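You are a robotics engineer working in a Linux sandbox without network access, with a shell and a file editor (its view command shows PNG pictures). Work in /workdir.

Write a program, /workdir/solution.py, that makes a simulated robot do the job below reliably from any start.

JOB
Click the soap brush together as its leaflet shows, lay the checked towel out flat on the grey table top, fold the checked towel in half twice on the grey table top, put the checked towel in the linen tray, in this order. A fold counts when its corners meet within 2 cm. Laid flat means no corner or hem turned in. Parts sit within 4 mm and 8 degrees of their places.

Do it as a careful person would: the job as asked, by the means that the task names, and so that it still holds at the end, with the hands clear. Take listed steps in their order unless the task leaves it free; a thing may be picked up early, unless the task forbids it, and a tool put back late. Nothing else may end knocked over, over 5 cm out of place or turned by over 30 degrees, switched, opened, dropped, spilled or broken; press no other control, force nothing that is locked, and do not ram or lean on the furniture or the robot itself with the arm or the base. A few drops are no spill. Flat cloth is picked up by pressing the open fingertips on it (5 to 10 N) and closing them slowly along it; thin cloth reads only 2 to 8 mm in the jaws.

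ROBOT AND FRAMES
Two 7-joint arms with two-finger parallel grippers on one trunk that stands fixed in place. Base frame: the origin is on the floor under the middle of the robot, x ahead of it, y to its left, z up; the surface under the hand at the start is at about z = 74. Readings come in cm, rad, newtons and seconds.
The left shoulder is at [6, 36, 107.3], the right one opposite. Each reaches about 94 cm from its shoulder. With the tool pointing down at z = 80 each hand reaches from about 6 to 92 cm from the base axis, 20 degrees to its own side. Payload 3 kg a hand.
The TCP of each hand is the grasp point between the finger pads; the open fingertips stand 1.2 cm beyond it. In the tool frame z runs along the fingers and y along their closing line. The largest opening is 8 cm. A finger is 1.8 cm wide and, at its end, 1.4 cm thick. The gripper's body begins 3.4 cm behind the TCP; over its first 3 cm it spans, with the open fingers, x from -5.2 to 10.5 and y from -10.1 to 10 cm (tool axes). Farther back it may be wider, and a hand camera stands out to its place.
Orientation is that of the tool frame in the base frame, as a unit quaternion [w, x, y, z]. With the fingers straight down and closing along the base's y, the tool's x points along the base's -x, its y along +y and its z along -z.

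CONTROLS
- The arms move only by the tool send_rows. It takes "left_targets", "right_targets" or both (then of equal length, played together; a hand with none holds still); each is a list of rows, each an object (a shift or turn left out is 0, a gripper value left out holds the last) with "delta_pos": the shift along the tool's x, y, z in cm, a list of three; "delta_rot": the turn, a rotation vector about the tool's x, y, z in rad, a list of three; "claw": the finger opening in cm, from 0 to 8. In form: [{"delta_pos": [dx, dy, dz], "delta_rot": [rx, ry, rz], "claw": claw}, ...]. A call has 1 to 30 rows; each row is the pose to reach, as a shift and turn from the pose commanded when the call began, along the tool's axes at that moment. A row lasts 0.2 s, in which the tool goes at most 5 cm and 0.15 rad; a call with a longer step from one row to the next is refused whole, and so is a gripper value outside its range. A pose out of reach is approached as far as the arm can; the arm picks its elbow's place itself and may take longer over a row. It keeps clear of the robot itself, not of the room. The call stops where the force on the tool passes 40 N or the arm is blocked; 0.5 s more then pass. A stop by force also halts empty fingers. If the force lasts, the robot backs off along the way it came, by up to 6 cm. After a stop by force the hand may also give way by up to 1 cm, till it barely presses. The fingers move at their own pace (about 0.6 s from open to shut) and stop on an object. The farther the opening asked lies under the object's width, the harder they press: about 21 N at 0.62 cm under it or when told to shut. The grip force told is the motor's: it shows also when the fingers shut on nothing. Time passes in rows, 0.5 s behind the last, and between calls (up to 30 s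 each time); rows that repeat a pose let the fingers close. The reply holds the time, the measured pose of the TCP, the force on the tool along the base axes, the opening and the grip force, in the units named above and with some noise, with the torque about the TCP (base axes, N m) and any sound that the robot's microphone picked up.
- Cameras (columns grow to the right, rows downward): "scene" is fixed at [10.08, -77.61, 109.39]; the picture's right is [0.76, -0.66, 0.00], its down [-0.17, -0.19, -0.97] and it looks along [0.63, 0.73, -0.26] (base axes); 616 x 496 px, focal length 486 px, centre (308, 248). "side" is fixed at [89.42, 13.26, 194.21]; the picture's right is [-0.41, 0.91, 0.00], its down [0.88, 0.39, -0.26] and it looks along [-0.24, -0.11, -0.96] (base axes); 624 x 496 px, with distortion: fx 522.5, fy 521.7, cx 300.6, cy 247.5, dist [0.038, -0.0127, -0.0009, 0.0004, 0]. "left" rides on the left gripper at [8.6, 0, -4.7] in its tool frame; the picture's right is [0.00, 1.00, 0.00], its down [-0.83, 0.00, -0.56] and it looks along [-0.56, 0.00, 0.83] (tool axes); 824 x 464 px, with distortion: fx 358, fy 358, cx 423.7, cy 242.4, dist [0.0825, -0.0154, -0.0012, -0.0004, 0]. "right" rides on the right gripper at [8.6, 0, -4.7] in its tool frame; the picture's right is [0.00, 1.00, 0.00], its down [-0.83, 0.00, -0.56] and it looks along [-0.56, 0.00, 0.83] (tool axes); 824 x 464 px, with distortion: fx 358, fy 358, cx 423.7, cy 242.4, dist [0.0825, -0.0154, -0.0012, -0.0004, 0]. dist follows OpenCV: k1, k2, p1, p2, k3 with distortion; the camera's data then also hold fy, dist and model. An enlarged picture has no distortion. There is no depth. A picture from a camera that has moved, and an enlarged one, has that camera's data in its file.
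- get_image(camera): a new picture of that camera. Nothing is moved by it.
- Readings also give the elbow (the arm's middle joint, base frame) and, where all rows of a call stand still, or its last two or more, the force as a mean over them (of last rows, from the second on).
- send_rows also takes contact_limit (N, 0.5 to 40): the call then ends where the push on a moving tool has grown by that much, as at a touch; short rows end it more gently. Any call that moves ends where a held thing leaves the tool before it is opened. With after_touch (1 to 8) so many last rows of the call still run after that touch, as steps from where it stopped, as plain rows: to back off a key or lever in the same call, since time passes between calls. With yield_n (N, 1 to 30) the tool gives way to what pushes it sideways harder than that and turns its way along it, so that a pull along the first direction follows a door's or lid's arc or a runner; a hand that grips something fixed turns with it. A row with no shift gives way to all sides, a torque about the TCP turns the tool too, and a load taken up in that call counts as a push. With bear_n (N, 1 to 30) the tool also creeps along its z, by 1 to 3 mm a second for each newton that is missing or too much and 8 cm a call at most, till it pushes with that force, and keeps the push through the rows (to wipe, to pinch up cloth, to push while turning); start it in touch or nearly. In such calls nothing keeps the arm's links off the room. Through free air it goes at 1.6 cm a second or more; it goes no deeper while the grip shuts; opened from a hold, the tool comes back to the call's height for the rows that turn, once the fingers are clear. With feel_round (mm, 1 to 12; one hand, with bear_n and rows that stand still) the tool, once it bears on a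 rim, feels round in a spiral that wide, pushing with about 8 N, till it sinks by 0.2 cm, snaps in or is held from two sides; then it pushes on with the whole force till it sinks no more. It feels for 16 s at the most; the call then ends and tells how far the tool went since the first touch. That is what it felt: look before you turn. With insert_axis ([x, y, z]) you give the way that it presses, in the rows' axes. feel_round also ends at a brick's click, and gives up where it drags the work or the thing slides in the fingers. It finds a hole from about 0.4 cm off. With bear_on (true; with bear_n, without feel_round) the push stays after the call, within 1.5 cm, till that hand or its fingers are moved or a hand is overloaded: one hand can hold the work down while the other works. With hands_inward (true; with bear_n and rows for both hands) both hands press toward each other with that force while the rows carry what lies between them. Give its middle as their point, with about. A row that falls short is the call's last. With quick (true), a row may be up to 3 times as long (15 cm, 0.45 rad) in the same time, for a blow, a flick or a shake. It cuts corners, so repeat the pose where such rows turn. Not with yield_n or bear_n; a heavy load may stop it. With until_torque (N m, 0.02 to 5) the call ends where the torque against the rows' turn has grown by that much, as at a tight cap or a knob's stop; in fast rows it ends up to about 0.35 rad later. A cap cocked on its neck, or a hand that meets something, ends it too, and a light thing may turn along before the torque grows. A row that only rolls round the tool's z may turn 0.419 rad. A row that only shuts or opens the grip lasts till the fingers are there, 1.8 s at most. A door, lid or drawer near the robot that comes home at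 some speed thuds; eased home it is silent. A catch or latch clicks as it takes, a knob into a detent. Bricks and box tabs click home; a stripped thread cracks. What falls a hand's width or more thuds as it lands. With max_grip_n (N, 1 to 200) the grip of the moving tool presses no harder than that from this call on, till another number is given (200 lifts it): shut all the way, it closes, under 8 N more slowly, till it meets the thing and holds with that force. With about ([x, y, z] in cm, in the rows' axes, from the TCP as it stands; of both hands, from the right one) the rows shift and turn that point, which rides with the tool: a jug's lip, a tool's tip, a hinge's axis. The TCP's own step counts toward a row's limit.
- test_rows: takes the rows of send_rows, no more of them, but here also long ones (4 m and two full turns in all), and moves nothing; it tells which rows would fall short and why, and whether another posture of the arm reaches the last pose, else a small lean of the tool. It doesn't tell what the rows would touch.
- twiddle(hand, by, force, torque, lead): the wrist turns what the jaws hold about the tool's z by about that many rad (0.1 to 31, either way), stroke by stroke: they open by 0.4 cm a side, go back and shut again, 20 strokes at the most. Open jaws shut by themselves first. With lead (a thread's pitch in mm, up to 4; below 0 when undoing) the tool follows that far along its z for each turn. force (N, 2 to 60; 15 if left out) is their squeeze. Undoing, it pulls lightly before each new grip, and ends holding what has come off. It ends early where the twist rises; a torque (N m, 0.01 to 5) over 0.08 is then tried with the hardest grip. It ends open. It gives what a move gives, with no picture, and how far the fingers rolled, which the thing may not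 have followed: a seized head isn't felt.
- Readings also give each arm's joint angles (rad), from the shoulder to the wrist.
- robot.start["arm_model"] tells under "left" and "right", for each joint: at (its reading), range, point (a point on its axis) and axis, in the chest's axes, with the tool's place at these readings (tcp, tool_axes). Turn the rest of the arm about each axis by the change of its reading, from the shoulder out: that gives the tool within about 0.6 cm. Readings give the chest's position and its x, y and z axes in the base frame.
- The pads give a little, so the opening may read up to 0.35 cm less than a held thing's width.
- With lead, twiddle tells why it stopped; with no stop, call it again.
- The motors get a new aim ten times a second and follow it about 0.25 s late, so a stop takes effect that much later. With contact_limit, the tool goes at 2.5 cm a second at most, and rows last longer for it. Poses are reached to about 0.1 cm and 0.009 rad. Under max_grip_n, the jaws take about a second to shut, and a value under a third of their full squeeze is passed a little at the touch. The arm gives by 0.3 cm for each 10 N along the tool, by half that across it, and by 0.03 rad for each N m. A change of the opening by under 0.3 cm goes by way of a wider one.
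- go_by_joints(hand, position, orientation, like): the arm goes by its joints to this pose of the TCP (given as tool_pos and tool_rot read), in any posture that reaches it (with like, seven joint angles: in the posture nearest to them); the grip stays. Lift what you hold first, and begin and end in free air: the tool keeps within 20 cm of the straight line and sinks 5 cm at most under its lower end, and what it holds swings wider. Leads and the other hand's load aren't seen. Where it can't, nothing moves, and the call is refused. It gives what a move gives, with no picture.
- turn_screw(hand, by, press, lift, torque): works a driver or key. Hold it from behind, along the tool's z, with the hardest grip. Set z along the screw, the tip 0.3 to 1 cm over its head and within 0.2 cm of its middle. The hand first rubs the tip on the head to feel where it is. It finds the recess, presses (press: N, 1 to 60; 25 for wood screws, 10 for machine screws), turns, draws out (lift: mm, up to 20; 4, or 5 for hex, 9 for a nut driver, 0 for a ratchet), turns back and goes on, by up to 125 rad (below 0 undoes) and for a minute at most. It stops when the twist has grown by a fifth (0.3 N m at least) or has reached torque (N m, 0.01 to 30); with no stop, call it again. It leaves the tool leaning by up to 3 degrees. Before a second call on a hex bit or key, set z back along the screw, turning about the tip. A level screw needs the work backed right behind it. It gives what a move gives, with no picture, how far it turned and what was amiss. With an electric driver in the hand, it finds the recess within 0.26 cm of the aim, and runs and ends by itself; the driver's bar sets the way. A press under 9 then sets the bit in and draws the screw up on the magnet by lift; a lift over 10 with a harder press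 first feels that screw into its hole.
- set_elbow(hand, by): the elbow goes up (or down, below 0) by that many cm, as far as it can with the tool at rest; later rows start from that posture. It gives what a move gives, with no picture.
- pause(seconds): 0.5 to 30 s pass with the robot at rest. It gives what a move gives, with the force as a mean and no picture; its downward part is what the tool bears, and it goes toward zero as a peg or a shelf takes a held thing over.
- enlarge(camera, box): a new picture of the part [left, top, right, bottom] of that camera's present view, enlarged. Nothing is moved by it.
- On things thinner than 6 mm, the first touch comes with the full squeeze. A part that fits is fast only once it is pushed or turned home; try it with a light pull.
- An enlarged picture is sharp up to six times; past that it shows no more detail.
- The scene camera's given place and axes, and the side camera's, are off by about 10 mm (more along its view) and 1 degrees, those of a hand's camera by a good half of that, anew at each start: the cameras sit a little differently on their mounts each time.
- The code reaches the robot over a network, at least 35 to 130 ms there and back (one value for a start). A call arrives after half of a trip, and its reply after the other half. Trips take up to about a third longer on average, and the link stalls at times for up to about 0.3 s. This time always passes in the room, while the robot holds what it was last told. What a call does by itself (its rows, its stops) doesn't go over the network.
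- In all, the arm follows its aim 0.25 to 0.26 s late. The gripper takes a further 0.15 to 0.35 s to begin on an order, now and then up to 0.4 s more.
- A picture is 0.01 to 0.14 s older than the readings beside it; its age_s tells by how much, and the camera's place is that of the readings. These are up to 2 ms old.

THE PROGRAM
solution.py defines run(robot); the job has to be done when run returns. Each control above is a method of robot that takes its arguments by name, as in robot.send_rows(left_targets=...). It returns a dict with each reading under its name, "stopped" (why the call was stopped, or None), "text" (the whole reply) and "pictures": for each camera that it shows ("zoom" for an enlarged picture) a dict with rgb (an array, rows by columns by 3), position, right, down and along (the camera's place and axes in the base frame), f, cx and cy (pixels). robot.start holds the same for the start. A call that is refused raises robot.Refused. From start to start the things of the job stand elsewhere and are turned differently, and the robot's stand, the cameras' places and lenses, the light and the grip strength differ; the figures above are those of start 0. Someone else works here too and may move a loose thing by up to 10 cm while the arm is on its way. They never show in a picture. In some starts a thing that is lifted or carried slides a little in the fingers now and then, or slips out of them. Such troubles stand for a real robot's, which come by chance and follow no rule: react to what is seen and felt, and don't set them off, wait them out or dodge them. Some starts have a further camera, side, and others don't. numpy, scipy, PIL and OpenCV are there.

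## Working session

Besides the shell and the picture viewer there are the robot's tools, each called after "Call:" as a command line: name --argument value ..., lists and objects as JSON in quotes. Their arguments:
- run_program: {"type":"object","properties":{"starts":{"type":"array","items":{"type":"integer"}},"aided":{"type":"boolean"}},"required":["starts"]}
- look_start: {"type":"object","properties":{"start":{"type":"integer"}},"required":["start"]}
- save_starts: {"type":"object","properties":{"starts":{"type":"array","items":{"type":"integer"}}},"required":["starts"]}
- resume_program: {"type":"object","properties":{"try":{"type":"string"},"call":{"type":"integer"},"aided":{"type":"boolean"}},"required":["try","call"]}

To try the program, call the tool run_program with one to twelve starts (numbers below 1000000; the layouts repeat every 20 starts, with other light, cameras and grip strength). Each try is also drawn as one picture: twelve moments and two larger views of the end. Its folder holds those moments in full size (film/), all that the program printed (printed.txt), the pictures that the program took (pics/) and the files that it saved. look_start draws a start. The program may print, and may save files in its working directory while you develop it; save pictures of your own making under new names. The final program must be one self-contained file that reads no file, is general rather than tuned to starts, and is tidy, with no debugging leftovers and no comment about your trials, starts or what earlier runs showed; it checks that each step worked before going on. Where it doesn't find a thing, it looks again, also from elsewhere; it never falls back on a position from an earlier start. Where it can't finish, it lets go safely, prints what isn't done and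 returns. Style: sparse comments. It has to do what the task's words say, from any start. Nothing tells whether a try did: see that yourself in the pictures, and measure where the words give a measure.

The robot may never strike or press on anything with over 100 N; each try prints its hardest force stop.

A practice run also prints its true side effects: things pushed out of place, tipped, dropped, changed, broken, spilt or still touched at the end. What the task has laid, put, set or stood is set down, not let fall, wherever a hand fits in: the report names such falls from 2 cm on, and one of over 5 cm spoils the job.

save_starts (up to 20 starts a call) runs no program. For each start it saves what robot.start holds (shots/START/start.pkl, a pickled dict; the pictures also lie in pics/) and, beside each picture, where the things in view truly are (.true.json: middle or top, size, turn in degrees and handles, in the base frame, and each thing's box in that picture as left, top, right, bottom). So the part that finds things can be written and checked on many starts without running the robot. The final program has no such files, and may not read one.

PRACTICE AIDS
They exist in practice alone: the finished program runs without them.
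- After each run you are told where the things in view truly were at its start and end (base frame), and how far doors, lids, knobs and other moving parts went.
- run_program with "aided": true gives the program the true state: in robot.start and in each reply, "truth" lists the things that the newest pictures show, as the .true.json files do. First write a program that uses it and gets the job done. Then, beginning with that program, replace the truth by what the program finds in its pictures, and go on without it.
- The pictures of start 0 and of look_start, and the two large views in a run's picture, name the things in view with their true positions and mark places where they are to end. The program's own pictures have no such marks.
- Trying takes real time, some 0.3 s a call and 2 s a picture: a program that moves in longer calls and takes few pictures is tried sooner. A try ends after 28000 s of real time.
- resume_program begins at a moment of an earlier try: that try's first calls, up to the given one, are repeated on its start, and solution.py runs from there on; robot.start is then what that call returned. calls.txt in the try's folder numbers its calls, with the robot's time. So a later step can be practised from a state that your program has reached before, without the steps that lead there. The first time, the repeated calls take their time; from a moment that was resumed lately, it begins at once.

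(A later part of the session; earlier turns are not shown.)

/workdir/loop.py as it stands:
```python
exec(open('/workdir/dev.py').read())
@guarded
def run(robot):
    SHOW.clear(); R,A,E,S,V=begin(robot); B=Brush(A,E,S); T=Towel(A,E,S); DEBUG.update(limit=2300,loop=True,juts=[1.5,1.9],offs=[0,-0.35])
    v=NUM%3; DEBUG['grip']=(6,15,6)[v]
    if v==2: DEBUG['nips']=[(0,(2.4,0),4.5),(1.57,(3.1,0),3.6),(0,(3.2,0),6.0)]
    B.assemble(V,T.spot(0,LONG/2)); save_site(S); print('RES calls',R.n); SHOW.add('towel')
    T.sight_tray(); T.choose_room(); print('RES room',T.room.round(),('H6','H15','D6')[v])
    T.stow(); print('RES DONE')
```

```bash
cd /workdir && wc -l src/*.py dev.py loop.py full.py && cat src/g_towel.py
```

```text
  219 src/a_base.py
  228 src/b_cam.py
   56 src/c_site.py
  164 src/d_find.py
  131 src/e_cloth.py
  308 src/f_brush.py
  502 src/g_towel.py
  216 dev.py
    9 loop.py
    7 full.py
 1840 total


class Towel:
    """Lays the towel out, folds it and puts it in the tray."""

    def __init__(self, arms, eyes, site):
        self.arms, self.eyes, self.site = arms, eyes, site
        self.twist = {}
        self.relays = self.strokes = self.skims = self.misses = 0
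        self.choose_room()

    def choose_room(self):
        """Finds where the flat towel has most room, not far from the tray and the table's front edge."""
        site = self.site
        share = np.linspace(-0.5, 0.5, 13)
        rim = np.vstack([lattice((-0.5, 0.5), share, (0,)), lattice(share, (-0.5, 0.5), (0,))]) * [SHORT, LONG, 0]
        places = lattice(site.front + SHORT / 2 + np.arange(1, 2.6, 0.5),
                         site.tray[0][1] + TRAY_HALF[1] + LONG / 2 + np.arange(0, 8, 0.5), (TABLE,))
        best = -math.inf
        for angle in np.linspace(-0.08, 0.08, 9):
            points = places[:, None] + rim @ turn([0, 0, angle]).T
            margins = np.minimum(site.gaps(points), points[..., 0] - site.front)
            elbow_room = site.gaps(points + 6 * UP, but=("tray",))
            score = -(np.exp(-margins) + np.exp(-elbow_room / 3)).sum(1) - 0.2 * places[:, :2].sum(1) - 100 * angle ** 2
            if score.max() > best:
                best, self.room, self.angle = score.max(), places[score.argmax(), :2], angle

    def spot(self, ahead, left):
        """A place given from the middle of the room chosen for the towel."""
        return self.room + frame(self.angle) @ [ahead, left]

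    def see(self, hand, middle, half, z=0.15):
        z += TABLE
        view = self.eyes.look(hand, at(middle, z) + lattice((-half[0], half[0]), (-half[1], half[1]), (0,)))
        plan = Plan(self.site.screen(view), middle, half, z)
        plan.seen &= self.site.on_table(plan.xy)
        return Cloth(plan)

    def lookout(self, hand, middle, distance=46):
        return self.eyes.pose_for(hand, at(middle, TABLE), distance)

    def aside(self, hand, far=True):
        """A pose out of the other hand's way; the nearer one is over the table, in case the cloth clings to a finger."""
        place = (52, SIDE[hand] * max(46, SIDE[hand] * self.room[1] + 56)) if far else self.spot(-3, 31 * SIDE[hand])
        return self.arms.leaned(hand, at(place, TABLE + 38), down())

    def stand_over(self, middle):
        """Brings the empty right hand to look down on a place, and the left one out of its way."""
        arms, poses = self.arms, {"left": self.aside("left", middle[1] > self.room[1] + 4), "right": self.lookout("right", middle, 48)}
        arms.move(self.rise([h for h in HANDS if arms.pos(h)[2] < TABLE + 14], 12), poses)
        for hand in HANDS:
            arms.unwind(hand, *poses[hand])
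        arms.grip(["right"], 8)

    def find(self, expected):
        """Looks down on the towel with empty hands, first where it is expected."""
        for middle in (expected, self.room, self.site.tray[0], self.spot(0, 22), self.spot(-8, -15)):
            for _ in range(2):
                self.stand_over(middle)
                cloth = self.see("right", middle, (23, 32), self.floor(middle) + 0.2)
                if cloth.area < 60 or dist(cloth.middle, middle) < (5 if cloth.area > 600 else 12):
                    break
                middle = cloth.middle
            if cloth.area > 60:
                return cloth
        raise Failed("the towel shows nowhere on the table")

    def floor(self, place, margin=5.0):
        """The height of the tray's floor where a place lies well inside the tray, else zero."""
        middle, angle = self.site.tray
        return TRAY_FLOOR * (np.abs((place - middle) @ frame(angle)) < TRAY_HALF - margin).all()

    def rise(self, hands, by):
        return {h: self.arms.leaned(h, self.arms.pos(h) + by * UP, self.arms.rot(h), 0.8) for h in hands}

    def holding(self, hand, place, height, inward, but=(), tilt=0.0):
        """The pose in which a hand holds its pinch so that the cloth leaves it at the given bearing."""
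        for extra in np.arange(0, 20, 0.5):
            point = at(place, TABLE + height + extra)
            rotation = self.arms.leaned(hand, point + TIP * UP, turn([0, -tilt, 0]) @ down(inward + self.twist[hand]), 1.2)[1]
            position = point - TIP * rotation[:, 2]
            if self.site.room_for(position, rotation, 4, but) > 0.5:
                break
        return position, rotation

    def carry(self, *legs, **options):
        stopped = self.arms.move(*legs, **options)
        if any(self.arms.width(h) < EMPTY for h in self.twist) or (stopped and "contact_limit" not in options):
            raise Lost(stopped or "the towel slipped out")
        return stopped

    def stance(self, hand, place, inward, skew, opening, swing=0.0):
        """The best pose for a pinch that closes across the inward bearing, or askew, and its yaw from that bearing."""
        options, floor = [], self.floor(place)
        for twist in (skew, skew + math.pi):
            wrist = [abs(self.arms.wrist(hand, place, inward + twist + s)) for s in (0, swing)]
            for pitch in np.arange(-0.8, 0.81, 0.05) if wrist[0] < WRIST_PLAY else ():
                rotation = down(inward + twist, pitch)
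                position = at(place, TABLE + floor + 0.9 * abs(math.sin(pitch))) - TIP * rotation[:, 2]
                if self.arms.slack(hand, position + 2 * UP, rotation) > 0.8:
                    room = self.site.room_for(position, rotation, opening, ("tray",) if floor else ())
                    if room > 0.3:
                        cost = 3 * abs(pitch) + 0.05 * sum(w ** 3 for w in wrist) + max(0, 1.2 - room)
                        options.append((cost, position, rotation, twist))
        return min(options, key=lambda o: o[0])[1:] + (opening,) if options else None

    def corner_stance(self, hand, corner, later, misses=0):
        """A pinch on a hem beside a corner, wider after a miss; later is the cloth's bearing to come."""
        inward = bearing(corner.inward)
        hem = -SIDE[hand] * math.copysign(1, corner.inward[0])
        nips = [(-hem * math.pi / 4, (4.4, 1.9 * hem), 3.8), (hem * math.pi / 4, (4.8, -1.9 * hem), 4.6), (math.pi / 2, (5.5, 0), 5.0)]
        nips = DEBUG.get("nips", nips)
        stances = (self.stance(hand, corner.place + frame(inward) @ offset, inward, skew, opening, later - inward)
                   for skew, offset, opening in nips[misses % len(nips):] + nips)
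        return next(filter(None, stances), None)

    def touch(self, stances, press, clear=1.6):
        """Sets the open fingertips on the cloth and presses."""
        arms = self.arms
        if not all(stances.values()) or dist(*(stances[h][0] if h in stances else arms.pos(h) for h in HANDS)) < 11:
            raise Lost("no room for the hand")
        self.carry({h: arms.leaned(h, s[0] + 12 * UP, s[1], 0.8) for h, s in stances.items()},
                   {h: arms.leaned(h, s[0] + clear * UP, s[1], 0.3) for h, s in stances.items()},
                   claw={h: s[3] for h, s in stances.items()})
        arms.move({h: (s[0] + 0.5 * UP, s[1]) for h, s in stances.items()}, contact_limit=3.5)
        if any(dist(arms.pos(h), s[0]) > max(2.2, clear / 2) for h, s in stances.items()):
            raise Lost("the hand did not get down to the towel")
        arms.grip(stances, None, None, None, bear_n=press)

    def slide(self, steps, press):
        """Moves the pressing fingertips; each hand's steps are (shift from where it stands, opening)."""
        arms = self.arms
        if arms.send({h: [(arms.pos(h) + at(shift, 0), arms.rot(h), opening) for shift, opening in own]
                      for h, own in steps.items()}, bear_n=press, max_grip_n=DEBUG["grip"]):
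            arms.send({h: [(*arms.pose(h), own[-1][1])] for h, own in steps.items()}, max_grip_n=DEBUG["grip"])

    def drag(self, stances, shifts):
        """Slides the towel over the table under the open fingertips."""
        self.touch(stances, 4, 2.5)
        count = max(8, math.ceil(max(np.linalg.norm(s) for s in shifts.values())))
        self.slide({h: [(shifts[h] * (k + 1) / count, s[3]) for k in range(count)] for h, s in stances.items()}, 4)

    def take_hold(self, twists, thickness):
        arms = self.arms
        arms.move(self.rise(twists, 0.8), claw=dict.fromkeys(twists, 0), hold=2, max_grip_n=DEBUG["grip"])
        DEBUG_PRINT("pinched", *(f"{h[0]} {arms.width(h)}" for h in twists))
        if not all(thickness[0] < arms.width(h) < thickness[1] for h in twists):
            self.release(twists)
            raise Missed("the pinch did not take the cloth as it should")
        self.twist.update(twists)

    def pinch(self, stances, clear=1.6, ease=0.0):
        """Shuts the fingertips on the cloth; they may first ease toward the other hand."""
        self.touch(stances, 6, clear)
        toward = {h: unit((self.arms.pos(OTHER[h]) - self.arms.pos(h))[:2]) * ease for h in stances}
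        shares = [(0.5, 1), (1, 1)] * (ease > 0) + [(1, 1), (1, 0), (1, 0)]
        self.slide({h: [(k * toward[h], w * s[3]) for k, w in shares] for h, s in stances.items()}, 6)
        self.take_hold({h: s[2] for h, s in stances.items()}, ANY_PLIES)

    def release(self, hands, opening=4.0):
        self.arms.grip(hands, opening)
        for hand in hands:
            self.twist.pop(hand, None)

    def let_go(self):
        """Sets down whatever is still held, within the towel's room."""
        arms = self.arms
        held = [h for h in self.twist if arms.width(h) > EMPTY and arms.pos(h)[2] > TABLE + 5]
        if held:
            high = max(arms.pos(h)[2] for h in held) - TABLE
            free = [h for h in HANDS if h not in held]
            over, low = ({h: self.holding(h, self.spot(-2, SIDE[h] * (13 if len(held) == 2 else 6)), z,
                                          -SIDE[h] * math.pi / 2) for h in held} for z in (max(high, 20), 3))
            arms.move(self.rise(free, 10), {h: self.aside(h) for h in free}, over, low)
        self.release(HANDS, 5.0)

    def hang_length(self, hand):
        """How far the towel hangs below a hand, seen from the side by the other."""
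        view = self.site.screen(self.eyes.look(OTHER[hand]))
        top = self.arms.pos(hand) + TIP * self.arms.rot(hand)[:, 2]
        across = unit(np.cross(top - view.eye, UP))
        drop, aside = np.mgrid[15:60:0.15, -15:15:0.15]
        uv = view.pixels(top - drop[..., None] * UP + aside[..., None] * across).astype(np.float32)
        seen = cv2.remap(view.clear, uv, None, cv2.INTER_NEAREST) > 0
        _, green, warm = tones(cv2.remap(view.rgb, uv, None, cv2.INTER_LINEAR))
        stripes = opened(seen & (green - np.percentile(green[seen], 25) > 0.05)
                         & (warm - np.median(warm[seen]) < 0.2), 1)
        pieces = blobs(closed(stripes, 12), 800)
        return drop[pieces[0]].max() + 1.0 if pieces else 25.0

    def peek(self, hand, middle, half):
        """Looks down on a place with one hand while the other holds on."""
        self.carry(self.rise([hand], 10 * (self.arms.pos(hand)[2] < TABLE + 14)),
                   {hand: self.lookout(hand, middle + [0, 6 * SIDE[hand]], 41)})
        return self.see(hand, middle, half)

    def take_corner(self, hand, window, cost, later, ease=0.0, cloth=None):
        """Pinches the corner of least cost in a window (middle, half size), while the other hand holds on."""
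        for misses in range(3):
            corner = min((cloth if cloth and not misses else self.peek(hand, *window)).corners(), key=cost, default=None)
            DEBUG_PRINT("corner", corner and (corner.place - self.room).round(), corner and corner.flaw)
            if corner is None:
                break
            with contextlib.suppress(Missed):
                return self.pinch({hand: self.corner_stance(hand, corner, later, misses)}, ease=ease)
        raise Lost("no corner could be taken")

    def trail(self, hand, enough):
        """Lets the towel hang, draws its lowest corner out on the table and takes that with the other hand.

        The first hand holds on only if the towel hung long enough.
        """
        side, other = SIDE[hand], OTHER[hand]
        start, inward = self.spot(-2, -15 * side), -side * math.pi / 2
        watch = self.arms.leaned(other, at((max(54, start[0] - 6), start[1] - 36 * side), TABLE + 30), down(1.45 * side, 0.75))
        self.carry(self.rise(HANDS, 15), {hand: self.holding(hand, start, 58, inward), other: watch}, claw={other: 8}, hold=2)
        length = self.hang_length(hand)
        DEBUG_PRINT("hang", hand[0], length)
        path = [(0, length + 1), (9, length - 4), (24, length - 16), (38, length - 27), (35, 4)][:4 + (length < enough)]
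        legs = [{hand: self.holding(hand, self.spot(-2, side * (run - 15)), max(height, 4), inward)} for run, height in path]
        self.carry(*legs, speed=18)
        if length < enough:
            self.release([hand])
            self.carry(self.rise([hand], 12), {hand: self.aside(hand, False)})
        self.take_corner(other, (self.spot(-2, -4 * side), (17, 24)), lambda c: side * c.place[1] + 4 * c.flaw, -inward)

    def span(self):
        return dist(*(self.arms.pos(h) + TIP * self.arms.rot(h)[:, 2] for h in HANDS))

    def stretch(self, most):
        """Draws the hands apart until the cloth between them is taut; returns their distance."""
        arms = self.arms
        step = unit(arms.pos("left") - arms.pos("right")) * (most - self.span()) / 2
        self.carry({h: arms.leaned(h, arms.pos(h) + SIDE[h] * step, arms.rot(h), 0.5) for h in HANDS}, contact_limit=2.0)
        DEBUG_PRINT("span", self.span())
        return self.span()

    def both(self, ahead, span, height, slant=0.0, veer=0.0, tilt=0.0):
        """Poses for both hands abreast; the slant turns their pinches toward cloth that lies ahead."""
        return {h: self.holding(h, self.spot(*(frame(veer) @ [0, SIDE[h] * span / 2] + [ahead, 0])), height,
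                                self.angle + veer - SIDE[h] * (math.pi / 2 - slant), tilt=tilt) for h in HANDS}

    def lift_apart(self):
        """Lifts the towel between both hands and draws it taut."""
        span = np.clip(self.span() - 5, 33, 44)
        self.carry(self.rise([h for h in HANDS if self.arms.pos(h)[2] < TABLE + 14], 10), self.both(9, span, 38))
        return self.stretch(57) - 1.0

    def open_diagonal(self, span, hand):
        """With opposite corners in hand, draws the other two out on the table and takes the upper flap's long hem."""
        def take(by, ahead, outward, care, seen=None):
            place = self.spot(ahead, SIDE[by] * outward)
            self.take_corner(by, window, lambda c: dist(c.place, place) + care * c.flaw, -SIDE[by] * 0.75 * math.pi, 1.6, seen)

        self.carry(*(self.both(ahead, span, height) for ahead, height in ((15, 33), (13, 28), (7, 24))), speed=10)
< truncated lines 268-277 >
...]])
            take(OTHER[hand], 11, 11, 6)

    def lay(self):
        """Lifts the towel by a long hem, lets it hang before the table and draws it on over the edge."""
        slant, span = -math.pi / 4, np.clip(self.span() - 2, 24, 36)
        self.carry(self.rise(HANDS, 8), self.both(-4, span, 40, slant), self.both(-13, span, 40, slant))
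        span, brink = self.stretch(LONG + 1) - 0.8, self.site.front - self.room[0]
        if span > LONG - 1:
            raise Lost("these are not neighbouring corners")
        path = (brink - 6, 38), (brink - 6, 22), (-10, 12), (4, 5), (10, 3.5), (12, 1.5)
        self.carry(*(self.both(ahead, span, height, slant) for ahead, height in path), speed=16)
        self.release(HANDS, 5.0)

    def skim(self, sheet):
        """Sweeps the shut fingertips out over the blunt corners, just above the cloth, to open what is turned up."""
        arms = self.arms
        self.skims += 1
        for k in np.flatnonzero(sheet.blunt > 0.9 * SHARP):
            hand = HANDS[k // 2]
            inward = unit(-SIDE[hand] * sheet.left + sheet.ahead * (1 if k in (0, 3) else -1))
            ends = ((depth, self.stance(hand, sheet.corners[k] + depth * inward, bearing(inward), 0, 0.5))
                    for depth in np.arange(-2, 3))
            depth, stance = next((end for end in ends if end[1]), (0, None))
            DEBUG_PRINT("skim", k, sheet.blunt[k], depth if stance else None)
            if stance:
                end, rotation = stance[0] + 0.4 * UP, stance[1]
                start = end + (max(9, 2 * sheet.blunt[k] + 4) - depth) * at(inward, 0)
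                self.carry({hand: arms.leaned(hand, start + 10 * UP, rotation, 0.8), OTHER[hand]: self.aside(OTHER[hand])},
                           {hand: (start + 1.5 * UP, rotation)}, claw={hand: 0.5})
                self.carry({hand: start}, {hand: start}, {hand: end}, speed=8)
                self.carry(self.rise([hand], 12))

    def smooth(self, sheet):
        """Strokes the ends of the shorter long hem outward with the fingertips."""
        way = 1 if sheet.lengths[1] < sheet.lengths[0] else -1
        stances, strokes = {}, {}
        for hand, corner, width in zip(HANDS, sheet.corners[[1, 2] if way > 0 else [0, 3]], sheet.widths):
            axes = np.array([-SIDE[hand] * sheet.left, -way * sheet.ahead])
            inward = axes.sum(0)
            stances[hand] = next(filter(None, (self.stance(hand, corner + depth * inward, bearing(inward), 0, 3.5)
                                               for depth in (4.2, 5.5, 7))), None)
            strokes[hand] = -np.clip([(LONG - sheet.lengths.min()) / 2, 0.6 * (SHORT - width)], 0.3, [2.2, 1.4]) @ axes
        self.strokes += 1
        self.touch(stances, 4)
        self.slide({h: [(k * strokes[h], 5.0) for k in (0.2, 0.4, 0.6, 0.8, 1, 1)] for h in HANDS}, 4)

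    def unravel(self, cloth, folded):
        """From any heap, works its way to two neighbouring corners and lays the towel out."""
        corners = sorted(cloth.corners(), key=lambda c: c.flaw + 0.1 * folded * c.place.sum())
        options = ((h, self.corner_stance(h, c, -SIDE[h] * math.pi / 2, self.misses))
                   for c in corners[self.misses // 2:] for h in HANDS)
        hand, stance = next((o for o in options if o[1]), ("right", self.stance("right", cloth.middle, 0, 0, 6.0)))
        self.arms.go(OTHER[hand], self.aside(OTHER[hand]))
        self.pinch({hand: stance}, clear=4)
        for enough in (51, 50, 49, 48, 46, 0):
            self.trail(hand, enough)
            hand = OTHER[hand]
            if len(self.twist) == 2:
                break
        span = self.lift_apart()
        if span > LONG - 2:
            self.open_diagonal(span, hand)
        self.lay()

    def open_hem(self, cloth, way):
        """The left and right corner of the near (-1) or far (1) hem, if that lies open."""
        pairs = []
        for pair in itertools.permutations((c for c in cloth.corners() if c.flaw < 1.3), 2):
            hem = pair[0].place - pair[1].place
            beyond = -way * (cloth.outline - pair[0].place) @ left_of(unit(hem))
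            if LONG - 7 < np.linalg.norm(hem) < LONG + 2 and abs(hem[0]) < 12 and beyond.max() < 2.5:
                pairs.append(pair)
        return min(pairs, key=lambda p: p[0].flaw + p[1].flaw - way * (p[0].place + p[1].place)[0], default=None)

    def turn_over(self, corners):
        """Slides the near hem over the table's edge, takes its ends flat between the pads and lays the towel out by them."""
        left, right = (c.place for c in corners)
        angle, half = bearing(left_of(right - left)), min(LONG, dist(left, right) + 2) / 2
        stances, shifts = {}, {}
        for hand, end in zip(HANDS, (left, right)):
            stances[hand] = self.stance(hand, end + frame(angle) @ [4.3, -3.8 * SIDE[hand]], angle, 0, 3.0)
            shifts[hand] = [self.site.front - MARGIN - JUT, (left + right)[1] / 2 + SIDE[hand] * half] - end
        self.drag(stances, shifts)
        outline = self.find(self.spot(-4, 0)).outline
        ends = outline[outline[:, 0] < self.site.front + 0.3, 1]
        if not len(ends) or np.ptp(ends) < LONG - 8:
            raise Lost("the hem did not come to the table's edge")
        self.take_jutting({h: end - SIDE[h] * (1.4 if c.flaw < 0.5 else 3.5)
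                           for h, c, end in zip(HANDS, corners, (ends.max(), ends.min()))}, ANY_PLIES)
        span, brink = self.span() - 0.6, self.site.front - self.room[0]
        path = ((brink + 1, 8, 0.4), (brink + 6, 25, 0), (brink + 2, 38, 0), (brink - 6, 38, 0),
                (brink - 6, 22, 0), (-10, 12, 0), (4, 5, 0.3), (10, 3.5, 0.55), (13.6, 1.2, 0.55))
        self.carry(*(self.both(ahead, span, height, tilt=tilt) for ahead, height, tilt in path), speed=16)
        self.release(HANDS, 3.0)

    def spread(self, cloth, sheet, folded):
        """Takes one step toward a flat towel: the smallest that its shape allows."""
        nearly = sheet.area > 0.89 * LONG * SHORT and sheet.lengths.max() > LONG - 1.8 and sheet.widths.max() > SHORT - 1.8
        if nearly and not self.skims and sheet.ragged < 6 and sheet.blunt.max() > SHARP and (self.relays or self.strokes):
            return self.skim(sheet)
        if nearly and self.strokes < 2 and sheet.ragged < 2.2 and sheet.blunt.max() < (SHARP if self.strokes or self.relays else 1.2):
            DEBUG_PRINT("smooth")
            return self.smooth(sheet)
        self.relays, self.strokes, self.skims = self.relays + 1, 0, 0
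        if sheet.area > 0.6 * LONG * SHORT and self.relays < 5 and self.misses < 3:
            if corners := self.open_hem(cloth, -1):
                DEBUG_PRINT("turn", *(c.flaw for c in corners))
                return self.turn_over(corners)
            if corners := self.open_hem(cloth, 1):
                DEBUG_PRINT("lay")
                self.pinch({h: self.corner_stance(h, c, bearing(c.inward), self.misses) for h, c in zip(HANDS, corners)}, ease=1.6)
                return self.lay()
        self.relays = 0
        return self.unravel(cloth, folded)

    def fold_lengthwise(self, sheet):
        """Lifts the towel by the middle of its short hems, so that it hangs double, and draws it on over the table's edge."""
        a, b, c, d = sheet.corners
        places = {"left": (a + b) / 2 - 2.2 * sheet.left, "right": (c + d) / 2 + 2.2 * sheet.left}
        self.pinch({h: self.stance(h, p, bearing(-SIDE[h] * sheet.left), 0, 5.0) for h, p in places.items()})
        span, brink = self.span(), self.site.front - self.room[0]
        self.carry(self.rise(HANDS, 12), self.both(-2, span, 18), self.both(brink - 7, span, 17), speed=15, hold=2)
        self.carry(*(self.both(brink + run, span, height, veer=-self.angle)
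                     for run, height in ((-7, 5), (6, 4), (16.5, 1.5))), speed=13)
        self.release(HANDS)

    def take_middle(self, strip):
        """Takes the doubled towel across its middle: both hems in the left hand, the crease in the right."""
        width, rotation = dist(strip.edge(1), strip.edge(-1)), turn([0, 0.3, 0]) @ down(math.pi)
        for _ in range(3):
            strip = self.jut(strip, width)
            crease, ahead = strip.edge(1), left_of(unit(strip.corners[2] - strip.corners[1]))
            brink = crease - ahead * (crease[0] - self.site.front + MARGIN) / ahead[0]
            DEBUG_PRINT("jut", width - crease[0] + brink[0], math.degrees(bearing(ahead)))
            position = at(crease - 2.0 * ahead, TABLE + 0.3) - TIP * rotation[:, 2]
            self.arms.go("right", (position + [4, -18, 14], rotation))
            with contextlib.suppress(Missed):
                self.take_jutting({"left": brink[1] + DEBUG["off"]()}, TWO_PLIES)
                self.pinch({"right": (position, rotation, 0, 4.5)}, clear=2.5)
                return (brink + crease) / 2
            self.release(HANDS)
        raise Lost("the doubled towel could not be taken")

    def fold_across(self, strip):
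        """Lifts the doubled towel so that it hangs fourfold, turns it and draws it on over the table's edge."""
        def pair(middle, height, share):
            poses, swing = {}, -share * math.pi / 2
            for hand, tilt, yaw in (("left", TILT - 0.3 * share, -math.pi / 2 - swing), ("right", 0.3, math.pi)):
                rotation = turn(swing * UP) @ turn([0, -SIDE[hand] * tilt, 0]) @ down(yaw)
                place = middle - SIDE[hand] * span / 2 * heading(swing)
                poses[hand] = at(place, TABLE + height) - TIP * rotation[:, 2], rotation
            return poses

        taken = self.take_middle(strip)
        span, brink = self.span() - 0.8, np.array([self.site.front - MARGIN, max(taken[1], -3)])
        self.carry(pair(taken + [1, 0], 7, 0), pair(taken + [2, 0], 27, 0), speed=13)
        self.carry(*(pair(taken + k * (brink - [8, 0] - taken), 27, k) for k in (0.25, 0.5, 0.75, 1)), hold=3)
        self.carry(*(pair(brink + [run, 0], height, 1) for run, height in ((-8, 7), (7, 6), (19, 4), (25.5, 1.5))), speed=13)
        self.release(HANDS)
        self.arms.move(*({h: self.arms.pos(h) + [0, out * SIDE[h], up] for h in HANDS} for out, up in ((3, 0.5), (8, 12))), speed=12)

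    def jut(self, strip, width):
        """Presses both hands' fingertips on the crease and slides the doubled towel out over the table's edge."""
        hem, back = strip.edge(1) - width * strip.ahead, frame(-bearing(strip.ahead))
        goal = np.array([self.site.front - MARGIN - DEBUG["jut"](), hem[1]])
        stances, shifts = {}, {}
        for hand in HANDS:
            left, right = (strip.edge(1, 13.5 * SIDE[hand] + finger) - 0.7 * strip.ahead for finger in (4.7, -4.7))
            place = (left + right) / 2
            stances[hand] = self.stance(hand, place, bearing(left_of(right - left)), 0, 8.0)
            shifts[hand] = goal + back @ (place - hem) - place
        self.drag(stances, shifts)
        return Sheet(self.find(goal + [12, 0]).outline)

    def slanted(self, hand, place, height, tilt, opening, yaw=0.0):
        """The pose with the fingers slanting ahead, one below the other, and the lower one's tip at a place."""
        rotation = turn(yaw * UP) @ turn([0, -tilt, 0]) @ down(-SIDE[hand] * math.pi / 2)
        return at(place, TABLE + height) + rotation @ [0, SIDE[hand] * opening / 2, -TIP], rotation

    def take_jutting(self, places, thickness):
        """Slips each lower finger under cloth that juts over the table's edge, raises it and shuts the other on it."""
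        def poses(ahead, height, tilt, opening=8.0):
            return {h: self.slanted(h, (self.site.front - MARGIN + ahead, y), height, tilt, opening) for h, y in places.items()}

        self.carry(*(poses(*point) for point in SCOOP[:3]), claw=dict.fromkeys(places, 8))
        self.carry(*(poses(*point) for point in SCOOP[3:]), speed=6)
        self.arms.send({h: [(*poses(*SCOOP[-1], w)[h], w) for w in np.linspace(7.5, 0, 13)] for h in places}, max_grip_n=12)
        self.take_hold(dict.fromkeys(places, 0.0), thickness)

    def put_in_tray(self, pack):
        """Tows the folded towel over the rim by its closed corner, on a curve that leaves it in line with the tray."""
        self.sight_tray()
        hand, (middle, angle) = "right", self.site.tray
        corner = max(pack.corners, key=lambda c: c @ heading(-DIAGONAL))
        first, last = unit(corner - pack.middle), heading(angle - DIAGONAL + 0.08)
        # The towel follows like a cart with its axle this far behind its middle.
        start, end = pack.middle - 4.3 * first, middle + 12.4 * heading(angle - DIAGONAL) - 18 * last
        curve = interpolate.CubicHermiteSpline((0, 1), (start, end), dist(start, end) * np.array([0.3 * first, 1.7 * last]))
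        self.pinch({hand: self.stance(hand, corner - 1.6 * first, bearing(-first), math.pi / 2, 4.5, -1.2)}, clear=3)
        legs = []
        for share in np.linspace(0, 1, 25) ** 1.3:
            ahead = unit(curve(share, 1))
            place = curve(share) + 17 * ahead
            height = np.interp((place - middle) @ left_of(heading(angle)), (15, 24), (6, 1.5))
            legs.append({hand: self.holding(hand, place, height, bearing(-ahead), ("tray",))})
        self.carry(*legs, {hand: self.holding(hand, place + last, 1.6, bearing(-last), ("tray",))}, speed=10)
        self.release([hand], 3.0)

    def sight_tray(self):
        middle = self.site.tray[0]
        self.stand_over(middle)
        self.site.tray = find_tray([self.site.screen(self.eyes.look("right"))], middle, (34, 34)) or self.site.tray

    def stow(self):
        """Looks at the towel after every step, and does next what its shape calls for."""
        stage, expected = -1, self.spot(0, -8)
        for count in range(ROUNDS):
            cloth, before = self.find(expected), stage
            sheet, slack = Sheet(cloth.outline), np.interp(count, (ROUNDS / 4, ROUNDS / 2), (0, 0.7))
            slack = DEBUG["slack"](before)
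            stage = next((k for k, shape in enumerate(SHAPES[:stage + 2]) if self.misses < 5 and sheet.fits(*shape, slack)), -1)
            stage = DEBUG_STAGE(stage, sheet, self)
            if stage == 2 and self.floor(sheet.middle):
                if all(self.floor(corner, -0.3) for corner in sheet.corners):
                    return
                stage = -1
            try:
                if stage >= 0:
                    (self.fold_lengthwise, self.fold_across, self.put_in_tray)[stage](sheet)
                else:
                    self.spread(cloth, sheet, before >= 0)
                self.misses, expected = 0, (self.spot(-6, 0), self.spot(-4, 0), self.site.tray[0], self.room)[stage]
            except Lost as e:
                DEBUG_PRINT("LOST", e)
                self.let_go()
                self.misses, expected = self.misses + 1, self.room
        raise Failed("the towel does not come to lie as it should")
```

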